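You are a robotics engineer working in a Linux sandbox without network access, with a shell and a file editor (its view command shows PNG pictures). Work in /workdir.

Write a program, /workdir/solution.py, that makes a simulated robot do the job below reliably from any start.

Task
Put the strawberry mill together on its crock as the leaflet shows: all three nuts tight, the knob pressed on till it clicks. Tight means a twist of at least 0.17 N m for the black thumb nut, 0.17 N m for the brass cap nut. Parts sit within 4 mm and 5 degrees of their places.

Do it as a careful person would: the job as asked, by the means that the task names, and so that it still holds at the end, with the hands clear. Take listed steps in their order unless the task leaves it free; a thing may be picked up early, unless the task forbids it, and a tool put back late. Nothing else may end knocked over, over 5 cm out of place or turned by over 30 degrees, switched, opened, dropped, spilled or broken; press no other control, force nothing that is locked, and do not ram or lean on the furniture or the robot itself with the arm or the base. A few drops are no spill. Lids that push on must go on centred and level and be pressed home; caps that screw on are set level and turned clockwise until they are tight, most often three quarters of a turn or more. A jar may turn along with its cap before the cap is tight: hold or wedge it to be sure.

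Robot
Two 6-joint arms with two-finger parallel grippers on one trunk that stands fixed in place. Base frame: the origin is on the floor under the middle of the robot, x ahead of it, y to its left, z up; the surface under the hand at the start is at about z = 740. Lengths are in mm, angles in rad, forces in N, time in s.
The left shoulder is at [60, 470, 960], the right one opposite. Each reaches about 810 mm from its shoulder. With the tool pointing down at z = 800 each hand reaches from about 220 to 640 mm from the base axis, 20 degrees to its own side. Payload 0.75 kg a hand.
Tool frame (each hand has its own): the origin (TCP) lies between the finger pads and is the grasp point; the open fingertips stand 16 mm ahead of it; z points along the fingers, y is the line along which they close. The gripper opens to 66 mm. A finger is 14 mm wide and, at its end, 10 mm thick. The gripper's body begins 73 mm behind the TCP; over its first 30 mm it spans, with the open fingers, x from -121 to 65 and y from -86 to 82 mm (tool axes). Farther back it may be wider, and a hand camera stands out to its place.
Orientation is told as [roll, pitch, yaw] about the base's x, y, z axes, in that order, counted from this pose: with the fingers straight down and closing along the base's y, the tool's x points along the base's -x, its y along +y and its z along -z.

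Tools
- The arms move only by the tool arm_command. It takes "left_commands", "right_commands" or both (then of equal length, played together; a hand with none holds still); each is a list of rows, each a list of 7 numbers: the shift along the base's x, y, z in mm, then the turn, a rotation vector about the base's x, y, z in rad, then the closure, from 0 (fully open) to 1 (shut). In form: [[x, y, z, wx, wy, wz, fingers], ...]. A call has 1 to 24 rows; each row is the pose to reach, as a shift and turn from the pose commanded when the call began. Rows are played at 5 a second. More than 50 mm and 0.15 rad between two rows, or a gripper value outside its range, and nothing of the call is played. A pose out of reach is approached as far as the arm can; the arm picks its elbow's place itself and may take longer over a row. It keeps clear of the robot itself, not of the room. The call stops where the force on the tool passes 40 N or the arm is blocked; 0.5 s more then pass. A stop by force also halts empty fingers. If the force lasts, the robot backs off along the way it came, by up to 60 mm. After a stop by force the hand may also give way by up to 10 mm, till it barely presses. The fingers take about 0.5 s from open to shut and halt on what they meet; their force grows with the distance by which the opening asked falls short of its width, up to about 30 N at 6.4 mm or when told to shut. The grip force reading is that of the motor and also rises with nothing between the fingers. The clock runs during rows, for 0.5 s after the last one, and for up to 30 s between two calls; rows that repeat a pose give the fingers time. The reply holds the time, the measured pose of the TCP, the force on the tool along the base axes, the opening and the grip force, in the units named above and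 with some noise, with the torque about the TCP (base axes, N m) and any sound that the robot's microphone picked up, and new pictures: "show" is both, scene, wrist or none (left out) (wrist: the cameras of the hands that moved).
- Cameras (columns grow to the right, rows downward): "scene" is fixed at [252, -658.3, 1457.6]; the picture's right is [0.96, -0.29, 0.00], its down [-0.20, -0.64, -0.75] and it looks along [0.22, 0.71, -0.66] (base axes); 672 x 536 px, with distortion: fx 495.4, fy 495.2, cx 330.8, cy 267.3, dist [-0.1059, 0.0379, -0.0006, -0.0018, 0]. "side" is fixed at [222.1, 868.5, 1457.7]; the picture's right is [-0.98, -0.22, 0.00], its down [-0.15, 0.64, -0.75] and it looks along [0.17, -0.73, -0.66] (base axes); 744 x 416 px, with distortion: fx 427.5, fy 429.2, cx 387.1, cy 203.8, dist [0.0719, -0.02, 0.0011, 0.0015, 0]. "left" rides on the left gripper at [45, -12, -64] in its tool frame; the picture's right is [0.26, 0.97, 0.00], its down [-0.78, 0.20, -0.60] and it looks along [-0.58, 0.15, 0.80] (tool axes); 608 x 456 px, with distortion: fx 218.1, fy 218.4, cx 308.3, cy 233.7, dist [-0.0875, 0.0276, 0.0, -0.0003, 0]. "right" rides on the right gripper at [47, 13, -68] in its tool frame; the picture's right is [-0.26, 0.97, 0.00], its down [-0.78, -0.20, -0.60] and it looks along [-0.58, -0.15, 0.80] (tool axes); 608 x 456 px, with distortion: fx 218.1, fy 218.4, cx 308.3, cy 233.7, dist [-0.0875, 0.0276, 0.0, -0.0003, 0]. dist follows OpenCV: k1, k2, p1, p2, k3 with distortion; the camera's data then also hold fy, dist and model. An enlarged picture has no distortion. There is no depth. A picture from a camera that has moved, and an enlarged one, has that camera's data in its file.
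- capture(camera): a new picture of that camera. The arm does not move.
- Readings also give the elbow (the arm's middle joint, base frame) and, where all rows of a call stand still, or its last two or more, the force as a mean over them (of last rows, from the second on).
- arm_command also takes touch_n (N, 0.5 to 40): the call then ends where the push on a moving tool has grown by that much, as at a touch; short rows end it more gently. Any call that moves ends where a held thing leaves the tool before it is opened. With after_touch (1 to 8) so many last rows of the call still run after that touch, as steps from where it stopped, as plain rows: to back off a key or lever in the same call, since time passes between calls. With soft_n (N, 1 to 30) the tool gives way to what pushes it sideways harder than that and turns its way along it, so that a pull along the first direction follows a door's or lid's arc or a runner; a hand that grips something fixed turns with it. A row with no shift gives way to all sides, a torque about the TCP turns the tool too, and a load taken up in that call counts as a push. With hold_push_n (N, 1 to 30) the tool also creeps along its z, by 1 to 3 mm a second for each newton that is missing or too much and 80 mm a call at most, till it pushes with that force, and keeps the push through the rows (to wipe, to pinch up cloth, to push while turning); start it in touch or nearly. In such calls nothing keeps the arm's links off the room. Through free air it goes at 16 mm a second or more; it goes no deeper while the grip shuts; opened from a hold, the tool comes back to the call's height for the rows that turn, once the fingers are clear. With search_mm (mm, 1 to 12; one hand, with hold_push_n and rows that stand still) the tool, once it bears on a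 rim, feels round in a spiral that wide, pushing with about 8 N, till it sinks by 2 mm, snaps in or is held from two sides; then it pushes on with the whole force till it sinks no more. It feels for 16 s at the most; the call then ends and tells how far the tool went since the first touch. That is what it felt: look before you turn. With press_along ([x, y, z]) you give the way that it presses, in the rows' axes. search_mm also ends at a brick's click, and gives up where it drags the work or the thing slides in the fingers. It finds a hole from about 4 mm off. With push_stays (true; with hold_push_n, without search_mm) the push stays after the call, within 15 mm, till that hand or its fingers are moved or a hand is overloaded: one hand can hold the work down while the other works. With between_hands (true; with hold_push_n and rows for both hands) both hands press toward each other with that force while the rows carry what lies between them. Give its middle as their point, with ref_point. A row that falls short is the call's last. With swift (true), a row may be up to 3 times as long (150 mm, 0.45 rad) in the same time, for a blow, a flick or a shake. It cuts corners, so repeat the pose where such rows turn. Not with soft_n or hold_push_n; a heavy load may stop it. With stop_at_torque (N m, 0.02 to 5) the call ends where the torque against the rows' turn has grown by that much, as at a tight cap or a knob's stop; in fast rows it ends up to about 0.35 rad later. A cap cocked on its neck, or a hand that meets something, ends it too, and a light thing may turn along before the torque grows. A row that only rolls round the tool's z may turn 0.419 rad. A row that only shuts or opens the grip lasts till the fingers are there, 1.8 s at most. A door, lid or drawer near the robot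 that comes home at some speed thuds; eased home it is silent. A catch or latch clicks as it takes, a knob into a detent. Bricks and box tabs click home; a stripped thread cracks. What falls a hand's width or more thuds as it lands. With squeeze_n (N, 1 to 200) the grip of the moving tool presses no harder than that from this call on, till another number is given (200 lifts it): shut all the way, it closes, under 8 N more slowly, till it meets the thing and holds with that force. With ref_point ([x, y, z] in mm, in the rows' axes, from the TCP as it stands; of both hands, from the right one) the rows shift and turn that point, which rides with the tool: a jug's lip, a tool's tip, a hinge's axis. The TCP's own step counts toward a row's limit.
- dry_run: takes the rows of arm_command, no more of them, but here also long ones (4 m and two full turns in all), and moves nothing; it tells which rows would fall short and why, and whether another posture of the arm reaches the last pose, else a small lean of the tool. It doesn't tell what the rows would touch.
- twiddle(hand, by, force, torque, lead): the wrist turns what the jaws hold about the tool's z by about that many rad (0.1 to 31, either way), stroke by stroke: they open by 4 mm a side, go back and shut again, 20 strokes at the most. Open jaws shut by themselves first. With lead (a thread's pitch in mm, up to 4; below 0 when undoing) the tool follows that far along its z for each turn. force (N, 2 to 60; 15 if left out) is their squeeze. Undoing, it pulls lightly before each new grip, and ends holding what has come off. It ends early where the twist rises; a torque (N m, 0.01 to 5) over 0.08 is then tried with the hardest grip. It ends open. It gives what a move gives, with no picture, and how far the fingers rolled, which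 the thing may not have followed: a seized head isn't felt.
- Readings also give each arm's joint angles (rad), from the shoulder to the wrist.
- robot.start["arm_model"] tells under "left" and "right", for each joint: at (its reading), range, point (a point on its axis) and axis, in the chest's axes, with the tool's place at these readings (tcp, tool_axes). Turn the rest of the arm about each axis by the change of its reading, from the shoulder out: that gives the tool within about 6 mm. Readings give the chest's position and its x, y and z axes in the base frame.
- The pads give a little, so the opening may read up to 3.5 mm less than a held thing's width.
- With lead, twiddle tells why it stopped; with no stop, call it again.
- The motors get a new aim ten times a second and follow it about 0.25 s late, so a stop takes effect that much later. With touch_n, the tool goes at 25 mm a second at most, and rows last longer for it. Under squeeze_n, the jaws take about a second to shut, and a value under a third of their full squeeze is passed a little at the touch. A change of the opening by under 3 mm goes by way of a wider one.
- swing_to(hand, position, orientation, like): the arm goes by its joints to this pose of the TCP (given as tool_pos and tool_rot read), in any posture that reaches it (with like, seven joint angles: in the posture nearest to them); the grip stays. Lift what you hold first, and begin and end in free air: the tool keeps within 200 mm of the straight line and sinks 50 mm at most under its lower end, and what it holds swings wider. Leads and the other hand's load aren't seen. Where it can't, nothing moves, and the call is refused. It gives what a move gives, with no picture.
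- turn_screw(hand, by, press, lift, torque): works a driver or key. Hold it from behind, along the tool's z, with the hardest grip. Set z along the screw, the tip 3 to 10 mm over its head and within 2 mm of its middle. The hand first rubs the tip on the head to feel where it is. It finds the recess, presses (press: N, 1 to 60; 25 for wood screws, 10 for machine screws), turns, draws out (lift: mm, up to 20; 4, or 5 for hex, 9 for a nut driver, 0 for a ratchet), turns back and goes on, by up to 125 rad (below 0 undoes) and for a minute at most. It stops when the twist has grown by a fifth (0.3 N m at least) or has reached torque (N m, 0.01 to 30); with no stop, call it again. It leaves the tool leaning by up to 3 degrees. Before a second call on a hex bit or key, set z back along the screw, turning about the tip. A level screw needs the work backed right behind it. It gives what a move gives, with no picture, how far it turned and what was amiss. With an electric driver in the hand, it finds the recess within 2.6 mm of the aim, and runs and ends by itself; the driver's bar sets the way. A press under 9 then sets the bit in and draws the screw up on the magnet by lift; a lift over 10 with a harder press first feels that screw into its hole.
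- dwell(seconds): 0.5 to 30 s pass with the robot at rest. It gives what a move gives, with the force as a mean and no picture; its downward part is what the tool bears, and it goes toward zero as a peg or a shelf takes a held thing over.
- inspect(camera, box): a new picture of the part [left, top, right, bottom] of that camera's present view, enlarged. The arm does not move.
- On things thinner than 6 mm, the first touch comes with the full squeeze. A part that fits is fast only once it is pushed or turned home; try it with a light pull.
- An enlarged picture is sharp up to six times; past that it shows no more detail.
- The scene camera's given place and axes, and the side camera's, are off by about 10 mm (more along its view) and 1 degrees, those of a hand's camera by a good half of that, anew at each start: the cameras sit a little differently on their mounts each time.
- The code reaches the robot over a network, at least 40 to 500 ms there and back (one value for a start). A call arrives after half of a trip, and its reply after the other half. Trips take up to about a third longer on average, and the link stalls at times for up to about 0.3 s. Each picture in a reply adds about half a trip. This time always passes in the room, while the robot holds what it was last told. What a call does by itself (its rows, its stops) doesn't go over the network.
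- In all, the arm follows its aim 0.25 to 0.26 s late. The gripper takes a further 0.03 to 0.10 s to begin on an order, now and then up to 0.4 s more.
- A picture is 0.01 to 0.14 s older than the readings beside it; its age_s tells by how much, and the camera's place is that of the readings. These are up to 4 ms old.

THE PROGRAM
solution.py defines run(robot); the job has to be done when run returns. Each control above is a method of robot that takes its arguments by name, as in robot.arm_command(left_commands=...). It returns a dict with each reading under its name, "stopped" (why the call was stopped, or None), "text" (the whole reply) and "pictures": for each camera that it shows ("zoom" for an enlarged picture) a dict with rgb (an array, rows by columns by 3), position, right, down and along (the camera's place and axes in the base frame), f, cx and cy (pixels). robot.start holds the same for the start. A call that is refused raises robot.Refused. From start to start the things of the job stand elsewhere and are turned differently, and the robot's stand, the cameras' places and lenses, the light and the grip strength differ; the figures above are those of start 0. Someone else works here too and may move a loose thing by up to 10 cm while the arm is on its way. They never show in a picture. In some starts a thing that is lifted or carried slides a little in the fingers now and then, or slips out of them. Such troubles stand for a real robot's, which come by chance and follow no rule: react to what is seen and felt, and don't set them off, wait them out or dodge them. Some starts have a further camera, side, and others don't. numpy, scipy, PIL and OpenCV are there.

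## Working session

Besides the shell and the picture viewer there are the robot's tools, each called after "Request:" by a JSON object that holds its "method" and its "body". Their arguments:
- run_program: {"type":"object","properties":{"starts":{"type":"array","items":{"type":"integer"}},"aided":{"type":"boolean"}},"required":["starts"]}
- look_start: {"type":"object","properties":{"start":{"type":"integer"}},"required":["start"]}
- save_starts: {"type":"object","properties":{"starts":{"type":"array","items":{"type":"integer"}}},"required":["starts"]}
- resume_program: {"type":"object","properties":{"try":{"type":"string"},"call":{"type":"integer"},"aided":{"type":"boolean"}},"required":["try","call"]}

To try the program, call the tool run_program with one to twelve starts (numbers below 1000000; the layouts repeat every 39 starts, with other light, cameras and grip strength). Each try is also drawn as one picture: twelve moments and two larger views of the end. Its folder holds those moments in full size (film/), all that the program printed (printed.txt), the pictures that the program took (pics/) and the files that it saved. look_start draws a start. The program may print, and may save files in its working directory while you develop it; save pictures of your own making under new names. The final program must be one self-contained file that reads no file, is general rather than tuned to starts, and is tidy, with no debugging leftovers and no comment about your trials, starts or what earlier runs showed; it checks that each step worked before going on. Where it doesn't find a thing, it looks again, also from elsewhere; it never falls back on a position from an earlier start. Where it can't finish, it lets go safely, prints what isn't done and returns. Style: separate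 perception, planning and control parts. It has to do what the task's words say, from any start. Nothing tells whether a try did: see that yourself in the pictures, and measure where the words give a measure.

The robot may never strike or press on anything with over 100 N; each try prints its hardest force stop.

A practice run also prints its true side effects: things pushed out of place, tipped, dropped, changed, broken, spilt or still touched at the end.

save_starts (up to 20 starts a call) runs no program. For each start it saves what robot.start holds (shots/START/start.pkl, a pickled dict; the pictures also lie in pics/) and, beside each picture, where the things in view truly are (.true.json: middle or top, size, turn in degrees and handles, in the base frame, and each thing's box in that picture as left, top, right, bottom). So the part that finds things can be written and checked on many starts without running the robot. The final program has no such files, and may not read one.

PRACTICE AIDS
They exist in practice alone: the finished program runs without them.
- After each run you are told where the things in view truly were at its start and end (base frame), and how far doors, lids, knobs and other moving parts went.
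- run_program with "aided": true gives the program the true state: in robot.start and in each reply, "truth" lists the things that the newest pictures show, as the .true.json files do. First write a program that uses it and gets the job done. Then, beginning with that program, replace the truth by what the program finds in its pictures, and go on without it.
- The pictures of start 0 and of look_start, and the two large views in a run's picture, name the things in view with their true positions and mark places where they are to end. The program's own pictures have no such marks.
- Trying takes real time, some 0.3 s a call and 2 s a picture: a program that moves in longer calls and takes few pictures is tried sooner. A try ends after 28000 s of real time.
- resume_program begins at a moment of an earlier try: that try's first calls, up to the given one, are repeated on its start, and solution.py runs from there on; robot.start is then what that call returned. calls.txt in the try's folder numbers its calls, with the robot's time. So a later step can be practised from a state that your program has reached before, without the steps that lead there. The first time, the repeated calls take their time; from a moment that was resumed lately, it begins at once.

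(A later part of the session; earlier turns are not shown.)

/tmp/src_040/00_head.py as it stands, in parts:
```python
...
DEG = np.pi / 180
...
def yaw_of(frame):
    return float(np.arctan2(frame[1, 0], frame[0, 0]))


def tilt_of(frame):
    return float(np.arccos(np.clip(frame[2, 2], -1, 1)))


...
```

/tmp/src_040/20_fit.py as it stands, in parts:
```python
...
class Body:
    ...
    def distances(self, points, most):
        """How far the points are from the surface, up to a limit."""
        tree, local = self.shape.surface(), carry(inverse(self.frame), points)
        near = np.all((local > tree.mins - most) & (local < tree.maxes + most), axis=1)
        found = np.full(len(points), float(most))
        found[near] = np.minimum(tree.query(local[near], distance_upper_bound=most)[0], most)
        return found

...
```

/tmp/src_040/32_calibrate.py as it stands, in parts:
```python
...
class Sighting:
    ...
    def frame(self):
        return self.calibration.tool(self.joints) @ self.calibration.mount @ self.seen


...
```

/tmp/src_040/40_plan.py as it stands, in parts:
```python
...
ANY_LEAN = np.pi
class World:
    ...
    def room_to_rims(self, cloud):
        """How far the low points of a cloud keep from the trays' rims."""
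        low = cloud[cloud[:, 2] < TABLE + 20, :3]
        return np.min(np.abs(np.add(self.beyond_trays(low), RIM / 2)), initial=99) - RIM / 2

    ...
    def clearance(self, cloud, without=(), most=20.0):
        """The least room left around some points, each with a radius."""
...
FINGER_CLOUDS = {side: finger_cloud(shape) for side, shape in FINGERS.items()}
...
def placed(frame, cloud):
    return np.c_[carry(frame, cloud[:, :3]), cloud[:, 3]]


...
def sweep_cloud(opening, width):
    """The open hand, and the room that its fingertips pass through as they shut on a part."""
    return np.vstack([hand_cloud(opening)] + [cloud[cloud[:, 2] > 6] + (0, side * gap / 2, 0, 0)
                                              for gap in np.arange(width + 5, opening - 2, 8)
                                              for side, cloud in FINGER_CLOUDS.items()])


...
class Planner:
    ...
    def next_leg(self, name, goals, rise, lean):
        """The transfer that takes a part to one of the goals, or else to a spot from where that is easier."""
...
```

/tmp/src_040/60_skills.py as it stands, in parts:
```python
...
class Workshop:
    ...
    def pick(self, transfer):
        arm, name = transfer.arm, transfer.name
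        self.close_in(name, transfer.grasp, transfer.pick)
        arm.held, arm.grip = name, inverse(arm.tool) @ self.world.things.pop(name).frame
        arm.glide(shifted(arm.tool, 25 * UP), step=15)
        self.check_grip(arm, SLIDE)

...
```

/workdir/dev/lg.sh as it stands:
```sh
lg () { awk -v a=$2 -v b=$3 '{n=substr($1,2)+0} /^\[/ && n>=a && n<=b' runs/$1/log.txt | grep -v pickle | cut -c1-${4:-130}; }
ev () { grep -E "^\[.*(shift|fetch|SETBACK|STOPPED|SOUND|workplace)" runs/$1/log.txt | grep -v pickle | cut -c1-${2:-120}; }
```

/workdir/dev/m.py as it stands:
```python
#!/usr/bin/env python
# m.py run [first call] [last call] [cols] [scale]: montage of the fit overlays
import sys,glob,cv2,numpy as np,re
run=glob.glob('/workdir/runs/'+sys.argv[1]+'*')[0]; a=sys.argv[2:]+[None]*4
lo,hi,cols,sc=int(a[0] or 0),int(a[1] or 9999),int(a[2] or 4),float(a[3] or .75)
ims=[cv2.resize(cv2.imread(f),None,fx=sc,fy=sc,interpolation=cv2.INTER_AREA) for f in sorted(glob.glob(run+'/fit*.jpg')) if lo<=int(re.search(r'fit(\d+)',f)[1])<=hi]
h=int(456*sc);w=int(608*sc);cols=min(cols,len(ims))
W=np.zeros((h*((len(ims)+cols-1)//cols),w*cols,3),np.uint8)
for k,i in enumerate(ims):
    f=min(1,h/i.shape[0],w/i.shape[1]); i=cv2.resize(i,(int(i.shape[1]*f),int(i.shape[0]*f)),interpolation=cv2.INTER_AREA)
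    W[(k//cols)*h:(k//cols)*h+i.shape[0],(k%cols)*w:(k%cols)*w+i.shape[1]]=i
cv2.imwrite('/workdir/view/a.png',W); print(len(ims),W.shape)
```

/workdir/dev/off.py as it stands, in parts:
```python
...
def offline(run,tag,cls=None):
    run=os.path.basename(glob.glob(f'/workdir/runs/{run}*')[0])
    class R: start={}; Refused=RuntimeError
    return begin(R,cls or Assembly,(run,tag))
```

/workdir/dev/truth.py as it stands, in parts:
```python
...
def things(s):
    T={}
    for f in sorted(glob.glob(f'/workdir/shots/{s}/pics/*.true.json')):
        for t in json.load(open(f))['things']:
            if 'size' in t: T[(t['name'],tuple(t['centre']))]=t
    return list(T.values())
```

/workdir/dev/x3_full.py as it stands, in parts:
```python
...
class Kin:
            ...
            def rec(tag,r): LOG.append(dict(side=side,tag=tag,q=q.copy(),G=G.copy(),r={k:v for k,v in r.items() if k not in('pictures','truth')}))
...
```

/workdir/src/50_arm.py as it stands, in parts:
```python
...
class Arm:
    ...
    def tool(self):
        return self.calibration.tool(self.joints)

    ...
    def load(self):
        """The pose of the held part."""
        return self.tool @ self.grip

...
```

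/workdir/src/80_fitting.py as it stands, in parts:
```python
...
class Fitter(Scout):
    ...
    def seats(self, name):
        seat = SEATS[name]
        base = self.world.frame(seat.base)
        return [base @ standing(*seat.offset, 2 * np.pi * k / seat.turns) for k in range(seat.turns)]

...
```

```bash
cd /workdir; cat > dev/tw1.py <<'EOF'
import pickle,sys,numpy as np
np.set_printoptions(suppress=True,linewidth=200)
run=sys.argv[1]; lo,hi=int(sys.argv[2]),int(sys.argv[3]); side=sys.argv[4]
R=pickle.load(open(f'runs/{run}/rec.pkl','rb'))
for i in range(lo,min(hi+1,len(R))):
    n,k,r=R[i]
    if n!='arm_command' or f'{side}_commands' not in k: continue
    rows=np.array(k[f'{side}_commands'])
    T=[t for t in r.get('truth',[]) if any(t['name'].endswith(x) for x in sys.argv[5:])]
    print(i,len(rows),'cmd',rows[-1,:3].round(1),'at',r[f'{side}_tool_pos'],'F',[round(f) for f in r[f'{side}_contact_force']],'g',r[f'{side}_finger_gap'],(r['stopped'] or '')[18:60],*['%s %d %d %d y%d t%d'%(t['name'].split()[-1][:3],*t['centre'][:2],t['foot_top_z'][0],t.get('yaw',0),t.get('tilt',0)) for t in T])
EOF
python dev/tw1.py 041_start42 280 304 right bar crank;  python dev/m.py 041_start42 282 298 4 0.6; sed -n '/def bar_shape/,/^def crank/p;/def tray_shape/,/^def /p' src/15_parts.py
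```

```text
280 1 cmd [ 0.  0. -0.] at [312.2, -501.5, 1011.2] F [3, 0, 1] g 48.1  bar 455 -255 756 y0 t0 cra 473 -213 744 y1 t11
281 14 cmd [ 151.4  253.2 -199.2] at [460.4, -253.7, 809.5] F [-6, -4, 2] g 48.1  bar 455 -255 756 y0 t0 cra 473 -213 744 y1 t11
283 4 cmd [ -6.5  -2.7 -30.8] at [458.6, -252.9, 782.3] F [1, -1, 3] g 48.1  bar 455 -255 756 y0 t0 cra 473 -213 744 y1 t11
284 2 cmd [ 3.5 -0.3  6.9] at [456.8, -254.1, 782.4] F [-2, 0, 0] g 48.1  bar 455 -255 756 y0 t0 cra 473 -213 744 y1 t11
286 4 cmd [ -2.6  -3.3 -21.4] at [458.2, -253.3, 772.2] F [-1, 0, 12] g 47.7  bar 455 -255 756 y0 t0 cra 473 -213 744 y1 t11
287 1 cmd [ 2.1  0.9 -0.4] at [458.3, -253.3, 772.2] F [-9, -4, 13] g 47.7  bar 455 -255 756 y0 t0 cra 473 -213 744 y1 t11
289 2 cmd [1.2 2.8 8.2] at [458.3, -253.4, 772.3] F [-5, -2, 4] g 47.7  bar 455 -255 756 y0 t0 cra 473 -213 744 y1 t11
290 5 cmd [ 2.4  0.6 47.3] at [457.5, -254.2, 807.7] F [0, 0, -6] g 47.9  bar 455 -255 756 y0 t0 cra 472 -213 744 y1 t11
291 1 cmd [-0.  0.  0.] at [457.7, -254.1, 808.2] F [0, 0, -5] g 47.9  bar 455 -255 756 y0 t0 cra 472 -213 744 y1 t11
292 24 cmd [-9.2 -1.6 -0.2] at [453.2, -256.0, 811.3] F [8, 4, -4] g 47.9  bar 455 -255 756 y0 t0 cra 472 -213 744 y1 t11
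293 4 cmd [-0.3 -0.1 -0. ] at [453.0, -255.9, 811.8] F [7, 4, -4] g 47.9  bar 455 -255 756 y0 t0 cra 472 -213 744 y1 t11
295 5 cmd [  2.5   1.4 -38.8] at [453.5, -254.6, 781.1] F [-7, -4, 2] g 47.9  bar 455 -255 756 y0 t0 cra 472 -213 744 y1 t11
296 2 cmd [-0.8  1.1  3.7] at [453.6, -252.6, 780.2] F [5, 3, -1] g 47.9  bar 455 -255 756 y0 t0 cra 472 -213 744 y1 t11
298 3 cmd [ -0.    1.2 -17.1] at [453.4, -252.9, 771.1] F [-7, -4, 8] g 47.7  bar 455 -255 756 y0 t0 cra 472 -213 744 y1 t11
299 1 cmd [-0.7  0.1 -1.1] at [454.7, -251.7, 771.4] F [-8, -5, 10] g 47.2  bar 455 -255 756 y0 t0 cra 474 -212 744 y1 t11
300 2 cmd [-4.8 -2.8 -3.9] at [454.7, -251.7, 771.6] F [-4, -3, 11] g 47.8  bar 455 -255 756 y0 t0 cra 474 -212 744 y1 t11
301 1 cmd [ 0.3 -1.5 -0.9] at [454.7, -251.7, 771.6] F [-2, -1, 11] g 47.8  bar 455 -255 756 y0 t0 cra 474 -212 744 y1 t11
302 1 cmd [-0.4 -0.4 -0.7] at [454.8, -251.7, 771.5] F [1, 0, 13] g 47.7  bar 455 -255 756 y0 t0 cra 474 -212 744 y1 t11
303 1 cmd [-0.4 -0.3 -0.6] at [454.8, -251.6, 771.5] F [2, 0, 14] g 47.5  bar 455 -255 756 y0 t0 cra 474 -212 744 y1 t11
4 (273, 1456, 3)
def bar_shape():
    s = Shape(1.0, np.pi)
    holes = [(0, 0, 6.95), (STUD_X, 0, 3.95), (-STUD_X, 0, 3.95)]
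    for z, weight in ((6, 1.0), (0, 0.6)):
        for k in (1, -1):
            s.outline([(-k * 100, -k * 12.9), (k * 100, -k * 12.9)], z, RED, 0.4 * weight, closed=False)
            s.outline([(k * 100, -k * 12.9), (k * 100, k * 12.9)], z, RED, 1.5 * weight, closed=False)
        for x, y, radius in holes:
            s.ring(radius, z, -RED, 1.5, at=(x, y))
    s.prism(rectangle(-100, 100, -13, 13), 0, 6, holes)
    return s


def nut_shape():
    s = Shape(0.5)
    s.ring(12.1, 14, COOL)
    s.ring(3.25, 14, DARK)
    s.wall(12.4, 4.4, 12.4, 13.5, DARK)
    s.ring(12.4, 4.4, DARK, 0.5)
    s.lathe([(0, 0), (8, 0), (8, 4.4), (12.4, 4.4), (12.4, 14), (0, 14)])
    return s


def drum_shape(radius, height, cue):
    """A plain upright cylinder with a chamfered top."""
    s = Shape(0.5)
    s.ring(radius - 1.2, height)
    s.ring(radius, height - 1.2, cue, 0.6)
    s.wall(radius, 0.5, radius, height - 1.2, cue)
    s.ring(radius, 0.5, cue, 0.5)
    s.lathe([(0, 0), (radius, 0), (radius, height - 1.2), (radius - 1.2, height), (0, height)])
    return s


def crank_shape():
def tray_shape(rests):
    """A tray, with x along its long side; rests holds the wooden pieces on it as (outline, height)."""
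    s = Shape(3.0, 2 * np.pi)
    x, y = TRAY_HALF
    s.prism(rectangle(-x, x, -y, y), 0, TRAY_FLOOR)
    for k in (1, -1):
        s.prism(rectangle(k * (x - RIM), k * x, -y, y), 0, 17)
        s.prism(rectangle(-x, x, k * (y - RIM), k * y), 0, 17)
    for corners, height in rests:
        s.prism(corners, 0, height)
    return s


def leaflet_shape():
```

View /workdir/view/a.png

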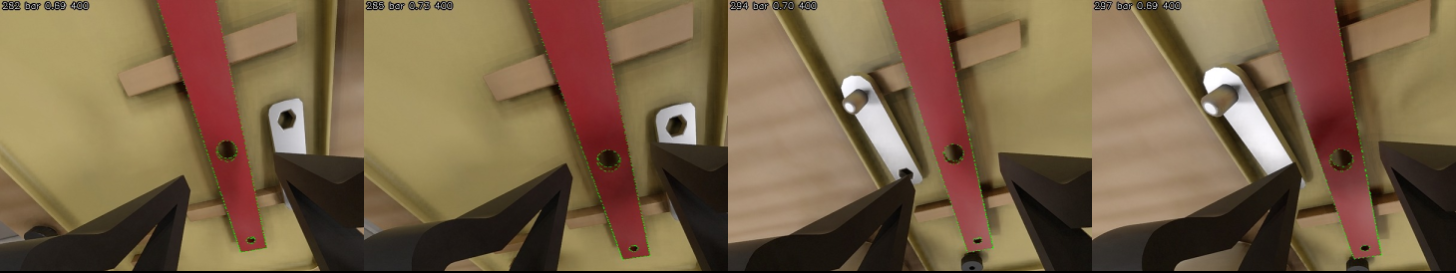

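```bash
cd /workdir; cat dev/off.py; grep "world" runs/041_start42/log.txt | cut -c1-500; grep -E "locate crank" runs/041_start42/log.txt | head; cat > /tmp/a.py <<'EOF'
exec(open('/workdir/dev/off.py').read())
job=offline('041_start42','pad')
W=job.world; 
for n in('crank','bar','right tray'): F=W.frame(n); print(n,F[:3,3].round(1),yaw_of(F)/DEG,tilt_of(F)/DEG,F[:3,2])
t=job.planner.next_leg('bar',job.seats('bar'),36,ANY_LEAN)
print(t.pick.tool[:3,3],t.pick.opening,t.pick.cost)
for op in (48,40,34,31):
  c=placed(t.pick.tool,sweep_cloud(op,26)); print(op,W.clearance(c,['bar'],10),W.clearance(c+(0,0,4,0),['bar'],10), np.min(W.things['crank'].distances(c[:,:3],10)-c[:,3]))
EOF
python /tmp/a.py
```

```text
# offline: load a checkpoint without a robot
import os,glob; os.makedirs('/tmp/off',exist_ok=True); os.chdir('/tmp/off')
exec(open('/workdir/dev/lib.py').read()); exec(open('/workdir/dev/harness.py').read())
def offline(run,tag,cls=None):
    run=os.path.basename(glob.glob(f'/workdir/runs/{run}*')[0])
    class R: start={}; Refused=RuntimeError
    return begin(R,cls or Assembly,(run,tag))
[113] world {'leaflet': [675.0, -10.0, 740.0], 'crock': [405.0, -46.0, 740.0], 'hopper': [502.0, 353.0, 743.0], 'bar': [458.0, -253.0, 757.0], 'left tray': [433.0, 352.0, 740.0], 'right tray': [458.0, -303.0, 740.0], 'sieve': [348.0, 410.0, 744.0], 'paddle': [446.0, 154.0, 739.0], 'knob': [645.0, -452.0, 741.0], 'cap': [642.0, -234.0, 741.0], 'nut': [501.0, -461.0, 742.0], 'second nut': [327.0, -238.0, 745.0], 'crank': [452.0, -211.0, 744.0]}
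[74] locate crank 0.36 400 [ -7.4 -14.1  -3.6  22.8  15.1 103. ] 2.13
[81] locate crank 0.33 400 [ -0.1  12.3  -9.4 -14.8  11.1 -96.9] 2.31
[83] locate crank 0.38 400 [ -9.5 -20.2  -2.3 -19.7  15.6 -97.6] 2.29
[113] locate crank 0.76 400 [ 11.8  -0.7   0.4   3.8 -13.9   1.2] 2.12
crank [ 452.1 -210.6  744.1] 0.7517883938403678 14.39244948687425 [-0.24 -0.07  0.97]
bar [ 458.  -253.4  756.6] 0.19532911430846628 0.0 [0. 0. 1.]
right tray [ 458. -303.  740.] 0.0 0.0 [0. 0. 1.]
[ 460.51 -253.4   769.61] 48 0.04584393591282106
48 7.77856827542116 10 5.0
40 10 10 5.0
34 10 10 5.0
31 10 10 5.0
```

```bash
cd /workdir; sed -n '/def finger_shape/,/^def fingers_at/p' src/15_parts.py; sed -n '/^def fingers_at/,$p' src/15_parts.py; sed -n '/^SHAPES/,+12p' src/15_parts.py; cat > /tmp/a.py <<'EOF'
exec(open('/workdir/dev/off.py').read())
c=FINGER_CLOUDS[1]
for z in range(16,-30,-3):
    s=c[np.abs(c[:,2]-z)<1.5]; print(z,s[:,0].min().round(1),s[:,0].max().round(1),'y',s[:,1].min().round(1),s[:,1].max().round(1))
EOF
python /tmp/a.py
```

```text
def finger_shape(side):
    """One finger of the shut gripper, in the tool's frame; side is the sign of its y."""
    front, rear, outer = (8.35, 0, 16), (-1.55, 0, 16), (8.35, 1.6, 16)
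    front_root, rear_root, outer_root = (18.3, 5.3, -35), (-22.4, 5.75, -45), (18.7, 23.9, -35)
    mirror = np.array([1, side, 1.0])
    s = Shape(0.8)
    s.path(np.array([front, rear]) * mirror, weight=3)
    for a, b, share in ((rear, rear_root, 0.7), (outer, outer_root, 0.6)):
        s.path(np.array([a, a + share * np.subtract(b, a)]) * mirror)
    s.hull(np.array([front, rear, outer, (-1.55, 1.6, 16), front_root, rear_root, outer_root, (-22.4, 26, -45),
                     (21, 7, -44), (21, 26, -44), (18, 7, -60), (18, 26, -60), (-22, 7, -60), (-22, 26, -60)]) * mirror)
    return s


STUD_X = 86.0
CRANK_ARM = 56.0
TRAY_HALF, TRAY_FLOOR, RIM = np.array([160.0, 120.0]), 4.0, 7.0
SHAPES = dict(crock=crock_shape(), hopper=hopper_shape(), sieve=sieve_shape(), paddle=paddle_shape(),
              bar=bar_shape(), nut=nut_shape(), crank=crank_shape(),
              cap=drum_shape(11.5, 17, WARM), knob=drum_shape(11, 34, RED))
SHAPES.update({'left tray': tray_shape([(rectangle(-90, -80, -65, -55), 20)]),
               'right tray': tray_shape([(rectangle(x - 5, x + 5, 0, 100), 16) for x in (-50, 50)]
                                        + [(rectangle(x - 5, x + 5, -85, -35), 16) for x in (65, 95)]),
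               'leaflet': leaflet_shape(), 'second nut': SHAPES['nut']})
SHAPES.update({'stud': peg_shape(3, 8.2, 0.9), 'thread': peg_shape(2.85, 7.4, 0.8), 'sieve pin': peg_shape(6, 18, 1.8)})
FINGERS = {side: finger_shape(side) for side in (1, -1)}


def fingers_at(tool, gap):
def fingers_at(tool, gap):
    return [Body(shape, tool @ pose((0, side * gap / 2, 0))) for side, shape in FINGERS.items()]
SHAPES = dict(crock=crock_shape(), hopper=hopper_shape(), sieve=sieve_shape(), paddle=paddle_shape(),
              bar=bar_shape(), nut=nut_shape(), crank=crank_shape(),
              cap=drum_shape(11.5, 17, WARM), knob=drum_shape(11, 34, RED))
SHAPES.update({'left tray': tray_shape([(rectangle(-90, -80, -65, -55), 20)]),
               'right tray': tray_shape([(rectangle(x - 5, x + 5, 0, 100), 16) for x in (-50, 50)]
                                        + [(rectangle(x - 5, x + 5, -85, -35), 16) for x in (65, 95)]),
               'leaflet': leaflet_shape(), 'second nut': SHAPES['nut']})
SHAPES.update({'stud': peg_shape(3, 8.2, 0.9), 'thread': peg_shape(2.85, 7.4, 0.8), 'sieve pin': peg_shape(6, 18, 1.8)})
FINGERS = {side: finger_shape(side) for side in (1, -1)}


def fingers_at(tool, gap):
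    return [Body(shape, tool @ pose((0, side * gap / 2, 0))) for side, shape in FINGERS.items()]Traceback (most recent call last):
  File "/tmp/a.py", line 4, in <module>
    s=c[np.abs(c[:,2]-z)<1.5]; print(z,s[:,0].min().round(1),s[:,0].max().round(1),'y',s[:,1].min().round(1),s[:,1].max().round(1))
                                       ~~~~~~~~~~^^
    return umr_minimum(a, axis, None, out, keepdims, initial, where)
ValueError: zero-size array to reduction operation minimum which has no identity
```

```bash
cd /workdir; source dev/lg.sh; ev 041_start44; lg 041_start44 300 360 140 | head -50;  python dev/tw1.py 041_start44 305 345 left nut | cut -c1-150;  python dev/tw1.py 041_start44 305 345 right nut | cut -c1-150
```

```text
[77] workplace [362. 196.] -49.58 1.38 now 5.22 0.0
[97] workplace [361.05 197.55] -49.62 1.2 now 1.2 0.0
[97] fetch hopper left 0.17 0.0 27.8 27.8
[134] fetch sieve left 0.12 0.0 33 33
[181] fetch paddle left 0.14 0.0 34 34
[229] shift bar right 0.2 [320.  10. 740.]
[252] fetch bar left 0.12 0.0 48 48
[303] shift nut right 5.71 [290.   0. 740.]
[311] SETBACK nut the hand cannot get to its place 
[314] shift nut right 6.88 [290.   0. 740.]
[320] SETBACK nut the hand cannot get to its place 
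[323] shift nut right 7.84 [290.   0. 740.]
[329] SETBACK nut the hand cannot get to its place 
[332] shift nut right 10.14 [290.   0. 740.]
[339] SETBACK nut the hand cannot get to its place 
[342] shift nut right 12.32 [290.   0. 740.]
[350] SETBACK nut the hand cannot get to its place 
[353] workplace [362.36 197.71] -49.62 1.2 now 1.2 0.0
[353] workplace [362.36 197.71] -49.62 1.2 now 1.2 0.0
[353] workplace [362.36 197.71] -49.62 1.2 now 1.2 0.0
[353] workplace [362.36 197.71] -49.62 1.2 now 1.2 0.0
[353] workplace [362.36 197.71] -49.62 1.2 now 1.2 0.0
[353] workplace [362.36 197.71] -49.62 1.2 now 1.2 0.0
[353] workplace [362.36 197.71] -49.62 1.2 now 1.2 0.0
[353] workplace [362.36 197.71] -49.62 1.2 now 1.2 0.0
[353] SETBACK nut no hand can bring the nut to the mill 
[356] workplace [362.36 197.71] -49.62 1.2 now 1.2 0.0
[356] workplace [362.36 197.71] -49.62 1.2 now 1.2 0.0
[356] workplace [362.36 197.71] -49.62 1.2 now 1.2 0.0
[356] workplace [362.36 197.71] -49.62 1.2 now 1.2 0.0
[356] workplace [362.36 197.71] -49.62 1.2 now 1.2 0.0
[356] workplace [362.36 197.71] -49.62 1.2 now 1.2 0.0
[356] workplace [362.36 197.71] -49.62 1.2 now 1.2 0.0
[356] workplace [362.36 197.71] -49.62 1.2 now 1.2 0.0
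[356] SETBACK nut no hand can bring the nut to the mill 
[303] locate hopper 0.57 400 [ 0.4 -0.2 -0.2  0.1 -0.2 -0.1] 0.26
[303] locate bar 0.56 399 [ 0.3 -0.2  1.4  1.4 -0.1  0.1] 0.2
[303] seated bar 0.57 0.56 [-0.26 -0.15  1.4 ] 1.36 0.15 [('bar', [362.0, 200.0, 852.0], 131.0, 0, [849.0, 855.0])]
[303] checkpoint bar t 533.8 cpu 62 MB 271 20:24
[303] shift nut right 5.71 [290.   0. 740.]
[307] locate nut 0.64 291 [ 0.3  0.1 -1.4  0.7  0.2  0. ] 0.14
[309] at 14 [-0.3 -0.4 -2.   0.2 -0.4  0.1]
[310] locate nut 0.68 293 [ 0.3  0.2  0.6  0.5  0.2 -0. ] 0.1
[311] SETBACK nut the hand cannot get to its place 
[314] shift nut right 6.88 [290.   0. 740.]
[317] locate nut 0.65 293 [ 0.2 -0.2 -0.3  0.5  0.1  0. ] 0.19
[318] at 14 [-1.1 -0.7  0.7  0.   0.1 -0.2]
[319] locate nut 0.69 293 [ 0.   0.1  0.3  0.4  0.2 -0. ] 0.14
[320] SETBACK nut the hand cannot get to its place 
[323] shift nut right 7.84 [290.   0. 740.]
[326] locate nut 0.65 291 [ 1.2  0.5 -0.3  0.6  0.2  0. ] 0.16
[327] at 14 [0.4 0.2 2.2 0.2 0.  0. ]
[328] locate nut 0.68 292 [ 0.1  0.1  0.2  0.3  0.2 -0. ] 0.17
[329] SETBACK nut the hand cannot get to its place 
[332] shift nut right 10.14 [290.   0. 740.]
[335] locate nut 0.64 293 [ 2.   0.7 -0.4  0.7  0.1  0. ] 0.17
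[336] at 14 [ 0.2 -1.1  1.   0.   0.  -0.1]
[337] locate nut 0.67 293 [-0.2  0.1  0.5  0.3  0.2 -0. ] 0.14
[339] SETBACK nut the hand cannot get to its place 
[342] shift nut right 12.32 [290.   0. 740.]
[345] locate nut 0.69 294 [ 3.1  1.   0.3  0.6  0.1 -0. ] 0.15
[348] at 14 [-0.4  0.6 -2.5 -0.3 -0.4  0.3]
[349] locate nut 0.72 291 [-0.3  0.1  0.2  0.4  0.  -0. ] 0.1
[350] SETBACK nut the hand cannot get to its place 
[353] workplace [362.36 197.71] -49.62 1.2 now 1.2 0.0
[353] workplace [362.36 197.71] -49.62 1.2 now 1.2 0.0
[353] workplace [362.36 197.71] -49.62 1.2 now 1.2 0.0
[353] workplace [362.36 197.71] -49.62 1.2 now 1.2 0.0
[353] workplace [362.36 197.71] -49.62 1.2 now 1.2 0.0
[353] workplace [362.36 197.71] -49.62 1.2 now 1.2 0.0
[353] workplace [362.36 197.71] -49.62 1.2 now 1.2 0.0
[353] workplace [362.36 197.71] -49.62 1.2 now 1.2 0.0
[353] SETBACK nut no hand can bring the nut to the mill 
[356] workplace [362.36 197.71] -49.62 1.2 now 1.2 0.0
[356] workplace [362.36 197.71] -49.62 1.2 now 1.2 0.0
[356] workplace [362.36 197.71] -49.62 1.2 now 1.2 0.0
[356] workplace [362.36 197.71] -49.62 1.2 now 1.2 0.0
[356] workplace [362.36 197.71] -49.62 1.2 now 1.2 0.0
[356] workplace [362.36 197.71] -49.62 1.2 now 1.2 0.0
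[356] workplace [362.36 197.71] -49.62 1.2 now 1.2 0.0
[356] workplace [362.36 197.71] -49.62 1.2 now 1.2 0.0
[356] SETBACK nut no hand can bring the nut to the mill 
312 1 cmd [ 2.8 -0.5 -0.7] at [317.8, 495.1, 1011.3] F [-3, 0, 0] g 65.9  nut 426 -46 740 y-4 t0 nut 517 -318 744 y8 t0 nut 314 -366 740 y-17 t0
321 1 cmd [-0.5  0.3 -0.9] at [318.2, 495.2, 1011.4] F [2, -1, 0] g 65.9  nut 426 -46 740 y-4 t0 nut 518 -317 744 y8 t0 nut 314 -366 740 y-17 t0
330 1 cmd [0.4 0.1 0.1] at [318.0, 495.1, 1010.6] F [0, -2, 0] g 65.9  nut 426 -46 740 y-4 t0 nut 520 -317 744 y8 t0 nut 314 -366 740 y-17 t0
340 1 cmd [-0.2 -0.1 -0.8] at [318.1, 495.5, 1010.4] F [1, 0, 1] g 65.9  nut 426 -46 740 y-4 t0 nut 522 -316 744 y9 t0 nut 314 -366 740 y-17 t0
305 1 cmd [-0.  0. -0.] at [320.9, -490.6, 1022.0] F [1, 0, -1] g 47.2  nut 426 -46 740 y-4 t0 nut 516 -318 744 y8 t0 nut 314 -366 740 y-17 t0
306 13 cmd [ 199.1  174.9 -214.3] at [516.6, -320.0, 803.1] F [-9, -2, 2] g 47.2  nut 426 -46 740 y-4 t0 nut 516 -318 744 y8 t0 nut 314 -366 740 y-17 
308 4 cmd [ -1.9  -0.1 -25.6] at [519.8, -317.4, 781.9] F [2, 0, 2] g 47.2  nut 426 -46 740 y-4 t0 nut 516 -318 744 y8 t0 nut 314 -366 740 y-17 t0
309 2 cmd [ 1.6 -2.1  8. ] at [516.9, -318.6, 781.5] F [3, 1, -2] g 47.2  nut 426 -46 740 y-4 t0 nut 516 -318 744 y8 t0 nut 314 -366 740 y-17 t0
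311 4 cmd [ -1.8  -2.8 -23.1] at [518.9, -318.0, 773.2] F [1, 0, 14] g 46.9  nut 426 -46 740 y-4 t0 nut 517 -318 744 y8 t0 nut 314 -366 740 y-17 t0
313 3 cmd [ 3.4  3.5 11.4] at [518.6, -318.2, 773.6] F [-5, -1, 1] g 47.1  nut 426 -46 740 y-4 t0 nut 517 -318 744 y8 t0 nut 314 -366 740 y-17 t0
314 5 cmd [ 0.9  1.  48.3] at [516.5, -318.8, 810.8] F [-2, 0, -5] g 47.3  nut 426 -46 740 y-4 t0 nut 517 -318 744 y8 t0 nut 314 -366 740 y-17 t0
315 1 cmd [-0.  0.  0.] at [517.6, -318.5, 812.4] F [4, 1, -4] g 47.3  nut 426 -46 740 y-4 t0 nut 517 -318 744 y8 t0 nut 314 -366 740 y-17 t0
316 3 cmd [-4.7 -0.2 -9.7] at [517.4, -317.8, 810.9] F [4, 1, 0] g 47.3  nut 426 -46 740 y-4 t0 nut 517 -318 744 y8 t0 nut 314 -366 740 y-17 t0
318 5 cmd [ -1.3  -1.6 -38.3] at [518.3, -318.4, 779.1] F [1, 0, 4] g 47.3  nut 426 -46 740 y-4 t0 nut 517 -318 744 y8 t0 nut 314 -366 740 y-17 t0
320 3 cmd [  0.6  -2.6 -13.3] at [519.1, -318.0, 773.2] F [-2, -1, 13] g 46.9  nut 426 -46 740 y-4 t0 nut 518 -317 744 y8 t0 nut 314 -366 740 y-17 t0
322 3 cmd [ 4.3  3.2 12.5] at [518.9, -318.2, 773.5] F [-5, -2, 2] g 47.3  nut 426 -46 740 y-4 t0 nut 518 -317 744 y8 t0 nut 314 -366 740 y-17 t0
323 5 cmd [ 1.2  1.  48.8] at [516.9, -318.5, 810.1] F [0, 0, -5] g 47.1  nut 426 -46 740 y-4 t0 nut 518 -317 744 y8 t0 nut 314 -366 740 y-17 t0
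324 1 cmd [ 0.  0. -0.] at [518.0, -318.2, 811.8] F [3, 0, -6] g 47.1  nut 426 -46 740 y-4 t0 nut 518 -317 744 y8 t0 nut 314 -366 740 y-17 t0
325 3 cmd [ -5.1  -0.6 -10. ] at [518.0, -318.0, 810.6] F [6, 2, -1] g 47.1  nut 426 -46 740 y-4 t0 nut 518 -317 744 y8 t0 nut 314 -366 740 y-17 t0
327 5 cmd [  0.2   1.  -37.8] at [517.9, -318.7, 777.6] F [-2, -1, 2] g 47.1  nut 426 -46 740 y-4 t0 nut 518 -317 744 y8 t0 nut 314 -366 740 y-17 t0
329 3 cmd [  1.8  -1.  -12.2] at [519.1, -318.0, 773.2] F [-10, -3, 14] g 46.8  nut 426 -46 740 y-4 t0 nut 519 -317 744 y8 t0 nut 314 -366 740 y-17 t0
331 3 cmd [ 2.8  1.2 12.4] at [519.3, -318.0, 773.6] F [-4, -1, 0] g 46.9  nut 426 -46 740 y-4 t0 nut 520 -317 744 y8 t0 nut 314 -366 740 y-17 t0
332 5 cmd [ 1.8  1.4 49.5] at [519.6, -317.3, 813.5] F [1, -1, -4] g 47.0  nut 426 -46 740 y-4 t0 nut 520 -317 744 y8 t0 nut 314 -366 740 y-17 t0
333 1 cmd [-0.  0.  0.] at [520.5, -316.9, 815.0] F [2, 0, -5] g 47.0  nut 426 -46 740 y-4 t0 nut 520 -317 744 y8 t0 nut 314 -366 740 y-17 t0
334 4 cmd [ -7.4  -1.7 -20.4] at [516.7, -317.6, 806.2] F [-4, -2, 2] g 47.0  nut 426 -46 740 y-4 t0 nut 520 -317 744 y8 t0 nut 314 -366 740 y-17 t0
336 4 cmd [  6.2   0.1 -27.5] at [520.2, -316.5, 778.6] F [-7, -3, 2] g 47.0  nut 426 -46 740 y-4 t0 nut 520 -317 744 y8 t0 nut 314 -366 740 y-17 t0
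338 3 cmd [ -2.1  -2.6 -15.1] at [522.8, -316.0, 773.1] F [-3, -1, 13] g 46.9  nut 426 -46 740 y-4 t0 nut 522 -316 744 y9 t0 nut 314 -366 740 y-17 t0
339 1 cmd [-1.  -0.6 -2.6] at [522.9, -316.0, 773.0] F [-2, 0, 16] g 47.0  nut 426 -46 740 y-4 t0 nut 522 -316 744 y9 t0 nut 314 -366 740 y-17 t0
341 3 cmd [ 5.3  3.5 14.1] at [522.7, -316.2, 773.3] F [-1, 0, 4] g 47.1  nut 426 -46 740 y-4 t0 nut 522 -316 744 y9 t0 nut 314 -366 740 y-17 t0
342 5 cmd [ 1.1  1.  49.7] at [520.7, -316.4, 811.4] F [0, -1, -5] g 47.1  nut 426 -46 740 y-4 t0 nut 522 -316 744 y9 t0 nut 314 -366 740 y-17 t0
343 1 cmd [-0.  0. -0.] at [522.0, -316.0, 813.6] F [2, 1, -4] g 30.3  nut 426 -46 740 y-4 t0 nut 522 -316 744 y9 t0 nut 314 -366 740 y-17 t0
344 9 cmd [-17.  -23.5  -4.6] at [506.4, -335.8, 812.2] F [8, 1, -5] g 30.3  nut 426 -46 740 y-4 t0 nut 522 -316 744 y9 t0 nut 314 -366 740 y-17 t0
```

```bash
cd /workdir; python dev/m.py 041_start44 307 350 5 0.48;  cat > /tmp/a.py <<'EOF'
exec(open('/workdir/dev/off.py').read())
job=offline('041_start44','bar')
W=job.world; 
for n in('nut','second nut','crank','right tray'): F=W.frame(n); print(n,F[:3,3].round(1),yaw_of(F)/DEG,tilt_of(F)/DEG,F[:3,2])
t=job.planner.next_leg('nut',job.seats('nut'),45,0)
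print(t.pick.tool.round(2),t.pick.opening,t.pick.cost,t.grasp.lean)
for op in (47,39,33,30):
  c=placed(t.pick.tool,sweep_cloud(op,25)); print(op,W.clearance(c,['nut'],10),W.clearance(c+(0,0,4,0),['nut'],10), W.room_to_rims(c), np.min(W.things['crank'].distances(c[:,:3],20)-c[:,3]))
EOF
python /tmp/a.py
```

```text
10 (436, 1455, 3)
nut [ 514.2 -321.4  743. ] -11.019631829127363 0.0 [-0.  0.  1.]
second nut [426.5 -48.1 740.5] -1.9376553704512205 0.0 [ 0. -0.  1.]
crank [ 537.9 -314.8  764. ] 35.60540607846693 19.9373034647802 [0.34 0.02 0.94]
right tray [ 458.  -217.2  740. ] 0.8 0.0 [0. 0. 1.]
[[  -1.     -0.07    0.    514.16]
 [  -0.07    1.     -0.   -321.36]
 [  -0.     -0.     -1.    764.53]
 [   0.      0.      0.      1.  ]] 47 5.673753967733238 0.0
47 1.1651584433576554 1.2625407858470266 1.0184267943489829 15.0
39 1.1651584433576554 1.2625407858470266 1.0184267943489829 11.717291783909463
33 1.1651584433576554 1.2625407858470266 1.0184267943489829 9.160519136050672
30 1.1651584433576554 1.2625407858470266 1.0184267943489829 7.974856970610572
```

View /workdir/view/a.png

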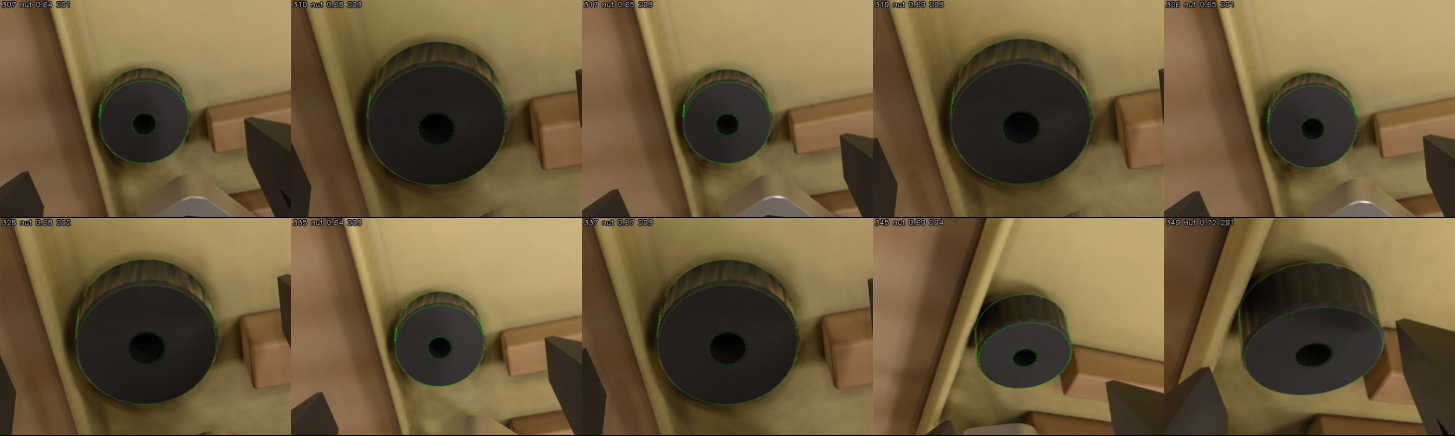

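```bash
cd /workdir; source dev/lg.sh; ev 041_start27 | tail -12; n=$(grep "SETBACK second nut the second nut is not where" runs/041_start27/log.txt | head -1 | tr -d '[' | cut -d']' -f1); lg 041_start27 $((n-14)) $((n+40)) 140 | head -40;  python dev/tw1.py 041_start27 $((n-12)) $((n+4)) right "thumb nut" | cut -c1-170; python dev/m.py 041_start27 $((n-12)) $((n+30)) 5 0.48
```

```text
[173] fetch paddle left 0.87 24.0 34 34
[225] fetch bar right 0.17 0.0 48 48
[274] fetch nut right 0.08 0.0 47 47
[393] STOPPED arm_command stopped in row 7 (right hand): the torque grew by the amount asked; the commanded pose is now 
[403] fetch second nut right 0.28 0.0 39 47
[406] SETBACK second nut the second nut is not where it was 
[486] SETBACK second nut the second nut is not to be found 
[566] SETBACK second nut the second nut is not to be found 
[646] SETBACK second nut the second nut is not to be found 
[726] SETBACK second nut the second nut is not to be found 
[806] SETBACK second nut the second nut is not to be found 
[884] SETBACK second nut the second nut is not to be found 
[392] stroke False True -2.23 0.12 0.21
[393] STOPPED arm_command stopped in row 7 (right hand): the torque grew by the amount asked; the commanded pose is now the measured one
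[393] stroke False False -2.59 -0.22 -0.13
[394] nudge -2.59 0.32 0.41
[395] nudge -2.61 0.46 0.55
[403] locate hopper+bar 0.52 400 [ 4.1 -0.7 -0.3  0.2  0.2 -2. ] 0.31
[403] checkpoint nut t 764.8 cpu 63 MB 272 20:31
[403] fetch second nut right 0.28 0.0 39 47
[406] locate nut 0.23 279 [-0.  -8.5  0.7  0.1 -1.7  0. ] 0.14
[406] SETBACK second nut the second nut is not where it was 
[416] locate nut 0.12 276 [ -2.  -15.2  -2.3  -0.5   0.   -0.3] 0.16
[418] locate nut 0.18 288 [ -4.9  -4.    4.    2.6   0.8 -96.9] 0.15
394 2 cmd [0. 0. 0.] at [419.2, -117.2, 876.2] F [2, 1, 1] g 22.2  nut 466 -214 739 y-4 t90 nut 420 -117 855 y-125 t0
395 2 cmd [0. 0. 0.] at [419.0, -117.4, 876.2] F [-1, -3, 0] g 22.2  nut 466 -214 739 y-4 t90 nut 420 -118 855 y-126 t0
396 1 cmd [-0.2 -0.2 -0. ] at [419.0, -117.4, 876.2] F [0, -1, 1] g 22.2  nut 466 -214 739 y-4 t90 nut 420 -118 855 y-126 t0
397 1 cmd [ 0. -0. -0.] at [419.1, -117.9, 876.0] F [0, 0, 0] g 39.2  nut 466 -214 739 y-4 t90 nut 420 -118 855 y-125 t0
398 3 cmd [ 2.9 -0.5 12.7] at [418.4, -118.8, 878.4] F [0, 2, -4] g 39.2  nut 466 -214 739 y-4 t90 nut 420 -118 855 y-125 t0
399 2 cmd [-2.9 -0.5 -9.1] at [419.4, -117.6, 878.9] F [3, 2, 0] g 39.2  nut 466 -214 739 y-4 t90 nut 420 -118 855 y-125 t0
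400 5 cmd [ 1.1  1.7 49.7] at [419.3, -116.9, 918.4] F [1, 0, -4] g 39.2  nut 466 -214 739 y-4 t90 nut 420 -118 855 y-125 t0
401 24 cmd [-91.4  -2.7  56.7] at [332.4, -119.1, 982.8] F [4, 2, -1] g 39.2  nut 466 -214 739 y-4 t90 nut 420 -118 855 y-125 t0
402 1 cmd [-0.1 -0.   0. ] at [332.0, -119.5, 982.9] F [2, 2, -2] g 39.2  nut 466 -214 739 y-4 t90 nut 420 -118 855 y-125 t0
404 1 cmd [0. 0. 0.] at [331.9, -119.4, 983.3] F [1, 2, -3] g 39.2  nut 466 -214 739 y-4 t90 nut 420 -118 855 y-125 t0
405 11 cmd [ 142.3  -91.  -181.7] at [467.7, -208.7, 809.0] F [-6, -2, 2] g 39.2  nut 466 -214 739 y-4 t90 nut 420 -118 855 y-125 t0
408 2 cmd [-0.3  1.8  5.3] at [467.1, -209.2, 808.9] F [-2, -1, 0] g 39.2  nut 466 -214 739 y-4 t90 nut 420 -118 855 y-125 t0
409 5 cmd [-0.2  1.1 48.6] at [465.5, -209.7, 848.6] F [1, 0, -5] g 39.2  nut 466 -214 739 y-4 t90 nut 420 -118 855 y-125 t0
410 1 cmd [ 0. -0. -0.] at [466.2, -209.7, 849.8] F [1, -1, -4] g 65.8  nut 466 -214 739 y-4 t90 nut 420 -118 855 y-125 t0
4 (218, 1164, 3)
```

View /workdir/view/a.png

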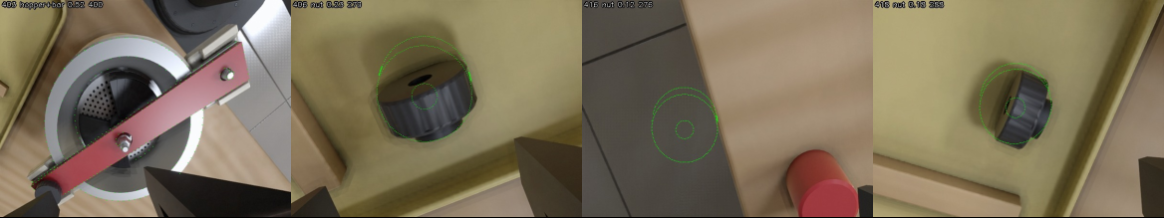

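```bash
cd /workdir; source dev/lg.sh; python dev/tw1.py 041_start27 226 240 right "thumb nut" bar| cut -c1-190; ev 041_start22 | head -12; lg 041_start22 140 190 150 | head -40; python dev/tw1.py 041_start22 150 175 left hopper crock | cut -c1-190
```

```text
227 1 cmd [ 0. -0.  0.] at [318.1, -489.7, 1014.7] F [1, 0, 0] g 48.2  bar 455 -255 756 y0 t0 nut 465 -210 744 y64 t0 nut 429 -371 744 y56 t0
228 13 cmd [ 144.8  239.8 -200.3] at [459.3, -255.0, 811.4] F [-7, -3, 2] g 48.2  bar 455 -255 756 y0 t0 nut 465 -210 744 y64 t0 nut 429 -371 744 y56 t0
230 4 cmd [ -4.6  -3.3 -31.1] at [459.1, -256.1, 784.2] F [1, 0, 3] g 48.2  bar 455 -255 756 y0 t0 nut 465 -210 744 y64 t0 nut 429 -371 744 y56 t0
231 2 cmd [ 2.4 -0.1  5.5] at [456.8, -257.3, 783.2] F [-4, -2, -1] g 48.2  bar 455 -255 756 y0 t0 nut 465 -210 744 y64 t0 nut 429 -371 744 y56 t0
233 3 cmd [ -2.1  -1.7 -20.5] at [460.5, -255.7, 774.5] F [-2, -2, 10] g 47.6  bar 455 -255 756 y0 t0 nut 466 -209 743 y64 t3 nut 429 -371 744 y56 t0
234 2 cmd [-2.   0.8 -2.6] at [457.7, -257.9, 765.7] F [0, -1, 3] g 48.0  bar 456 -253 756 y0 t0 nut 465 -215 739 y-5 t90 nut 429 -369 744 y56 t0
235 3 cmd [ 4.2  2.9 10. ] at [456.6, -257.5, 765.6] F [3, 1, -4] g 48.0  bar 456 -253 756 y0 t0 nut 465 -215 739 y-3 t89 nut 429 -369 744 y56 t0
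236 1 cmd [1.5 0.4 2.3] at [456.9, -257.2, 766.1] F [3, 2, -4] g 48.0  bar 456 -253 756 y0 t0 nut 466 -215 739 y-4 t90 nut 429 -369 744 y56 t0
237 2 cmd [ 1.4 -3.2  1. ] at [457.6, -257.0, 766.7] F [4, 2, -6] g 48.0  bar 456 -253 756 y0 t0 nut 466 -214 739 y-4 t90 nut 429 -369 744 y56 t0
238 1 cmd [-0.6  1.7  0.7] at [457.8, -257.0, 768.0] F [6, 2, -4] g 48.0  bar 456 -253 756 y0 t0 nut 466 -214 739 y0 t88 nut 429 -369 744 y56 t0
239 1 cmd [-0.  0.  0.] at [458.5, -256.5, 768.3] F [9, 3, -1] g 25.4  bar 456 -254 756 y0 t0 nut 466 -214 739 y-4 t90 nut 429 -369 744 y56 t0
240 4 cmd [ 1.6  1.4 26.4] at [458.3, -256.5, 791.3] F [1, 0, -5] g 25.4  bar 456 -255 778 y0 t0 nut 466 -214 739 y-4 t90 nut 429 -369 744 y56 t0
[116] workplace [346. 180.] -56.85 1.55 now 22.97 0.0
[140] workplace [343.99 182.43] -57.13 1.2 now 1.2 0.0
[140] fetch hopper left 0.17 0.0 27.8 27.8
[159] SETBACK hopper the crock is not where it was 
[162] STOPPED arm_command stopped in row 5 (left hand): the held thing left the tool; the commanded pose is now the meas
[162] SETBACK hopper the hopper slipped out of the fingers 
[237] SETBACK hopper the hopper is not to be found 
[305] SETBACK hopper the hopper is not to be found 
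[373] SETBACK hopper the hopper is not to be found 
[441] SETBACK hopper the hopper is not to be found 
[509] SETBACK hopper the hopper is not to be found 
[140] locate crock 0.6 400 [ 0.7 -0.8  0.3  0.2 -0.2  0.1] 0.26
[140] workplace [343.99 182.43] -57.13 1.2 now 1.2 0.0
[140] fetch hopper left 0.17 0.0 27.8 27.8
[143] locate hopper 0.72 400 [-0.3 -0.2  0.5  0.2  0.   0.1] 0.28
[145] at 14 [ 0.2 -0.6 -2.   0.1 -0.5 -0.2]
[146] locate hopper 0.69 400 [-0.1 -0.1 -0.2  0.2  0.  -0. ] 0.21
[149] at 0 [ 0.5 -0.4  0.1  0.  -0.3 -0. ]
[150] shut 4.9 5.8
[152] locate hopper 0.65 400 [ 2.2 -0.9 -1.5 -0.8 -0.6 -1.1] 0.29
[152] grip 4.9 [ 1.09 84.95 66.83] [0.2 0.7]
[155] locate hopper 0.09 400 [ 1.2 -0.6  4.  10.5  3.2  0.8] 0.27
[156] locate hopper 0.54 400 [  7.9  -4.5 -25.5 -11.5  -6.7  -2.2] 0.83
[156] grip 6.2 [-2.44 68.54 91.11] [-6.8 11.6]
[156] vantage 0.8 [46. 46. 30.]
[158] locate crock 0.26 396 [ 0.5 -0.6  1.1  0.2  0.1 -0.3] 0.2
[159] locate crock 0.24 392 [ 0.6 -0.6  2.3  0.7  0.4 -0.4] 0.22
[159] SETBACK hopper the crock is not where it was 
[162] STOPPED arm_command stopped in row 5 (left hand): the held thing left the tool; the commanded pose is now the measured one
[162] SETBACK hopper the hopper slipped out of the fingers 
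[173] locate crock 0.37 400 [ -1.1 -10.5  -1.3  -1.3   0.5 -57.1] 1.58
150 1 cmd [-0. -0.  0.] at [536.9, 347.3, 809.3] F [2, -2, 2] g 4.9  cro 336 183 740 y-56 t0 hop 526 429 744 y-85 t0
151 4 cmd [ 2.3  0.1 31.4] at [535.6, 347.1, 826.4] F [3, 0, -7] g 4.9  cro 336 183 740 y-56 t0 hop 526 428 758 y-86 t1
153 12 cmd [-154.9 -222.9  156.3] at [390.8, 127.1, 984.5] F [1, 1, -7] g 4.9  cro 336 183 740 y-56 t0 hop 336 186 918 y-57 t0
154 6 cmd [ -0.6  -2.7 -73.9] at [389.8, 122.0, 928.0] F [0, 0, 1] g 6.2  cro 336 183 740 y-56 t0 hop 343 175 814 y-59 t14
157 7 cmd [49.4 48.5 39.9] at [431.6, 166.3, 950.9] F [-2, -1, -7] g 6.7  cro 336 183 740 y-56 t0 hop 358 187 804 y-33 t28
160 1 cmd [ 0.  0. -0.] at [431.9, 166.4, 951.4] F [-1, -1, -6] g 6.7  cro 336 183 740 y-56 t0 hop 359 187 804 y-33 t28
161 2 cmd [-3.  -1.8  0.1] at [431.9, 166.4, 951.8] F [4, -6, -4] g 6.7  cro 336 183 740 y-56 t0 hop 359 187 804 y-33 t28
162 5 cmd [-0.6  0.5 37.8] at [433.5, 165.7, 989.0] F [2, -3, 3] g 0.1 left hand): the held thing left the tool;  cro 336 183 740 y-56 t0 hop 337 183 800 y-22 t0
163 1 cmd [ 0. -0.  0.] at [433.5, 165.7, 988.9] F [4, -2, 2] g 0.1  cro 336 183 740 y-56 t0 hop 337 183 800 y-22 t0
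164 1 cmd [ 0.  -0.  -0.1] at [433.5, 165.8, 988.8] F [2, -2, 2] g 0.1  cro 336 183 740 y-56 t0 hop 337 183 800 y-22 t0
165 1 cmd [0. 0. 0.] at [433.4, 165.8, 988.7] F [-1, 1, 1] g 16.0  cro 336 183 740 y-56 t0 hop 337 183 800 y-22 t0
167 1 cmd [0. 0. 0.] at [433.3, 166.0, 988.6] F [-2, 1, 0] g 66.1  cro 336 183 740 y-56 t0 hop 337 183 800 y-22 t0
168 15 cmd [-148.6   89.4   29.2] at [285.5, 256.4, 1019.3] F [2, -2, 0] g 66.1  cro 336 183 740 y-56 t0 hop 337 183 800 y-22 t0
170 8 cmd [ 93.2 -84.   -2. ] at [373.9, 171.7, 1015.8] F [-8, 7, -3] g 66.1  cro 336 183 740 y-56 t0 hop 337 183 800 y-22 t0
172 7 cmd [-59.2  66.1  -3.1] at [318.1, 235.4, 1013.1] F [6, -5, 2] g 66.1  cro 336 183 740 y-56 t0 hop 337 183 800 y-22 t0
174 1 cmd [-0.  0.  0.] at [318.0, 235.6, 1013.0] F [6, -5, 1] g 66.1  cro 336 183 740 y-56 t0 hop 337 183 800 y-22 t0
175 6 cmd [ 19.4  39.4 -61.4] at [337.2, 275.8, 957.3] F [1, -1, 3] g 66.1  cro 336 183 740 y-56 t0 hop 337 183 800 y-22 t0
```

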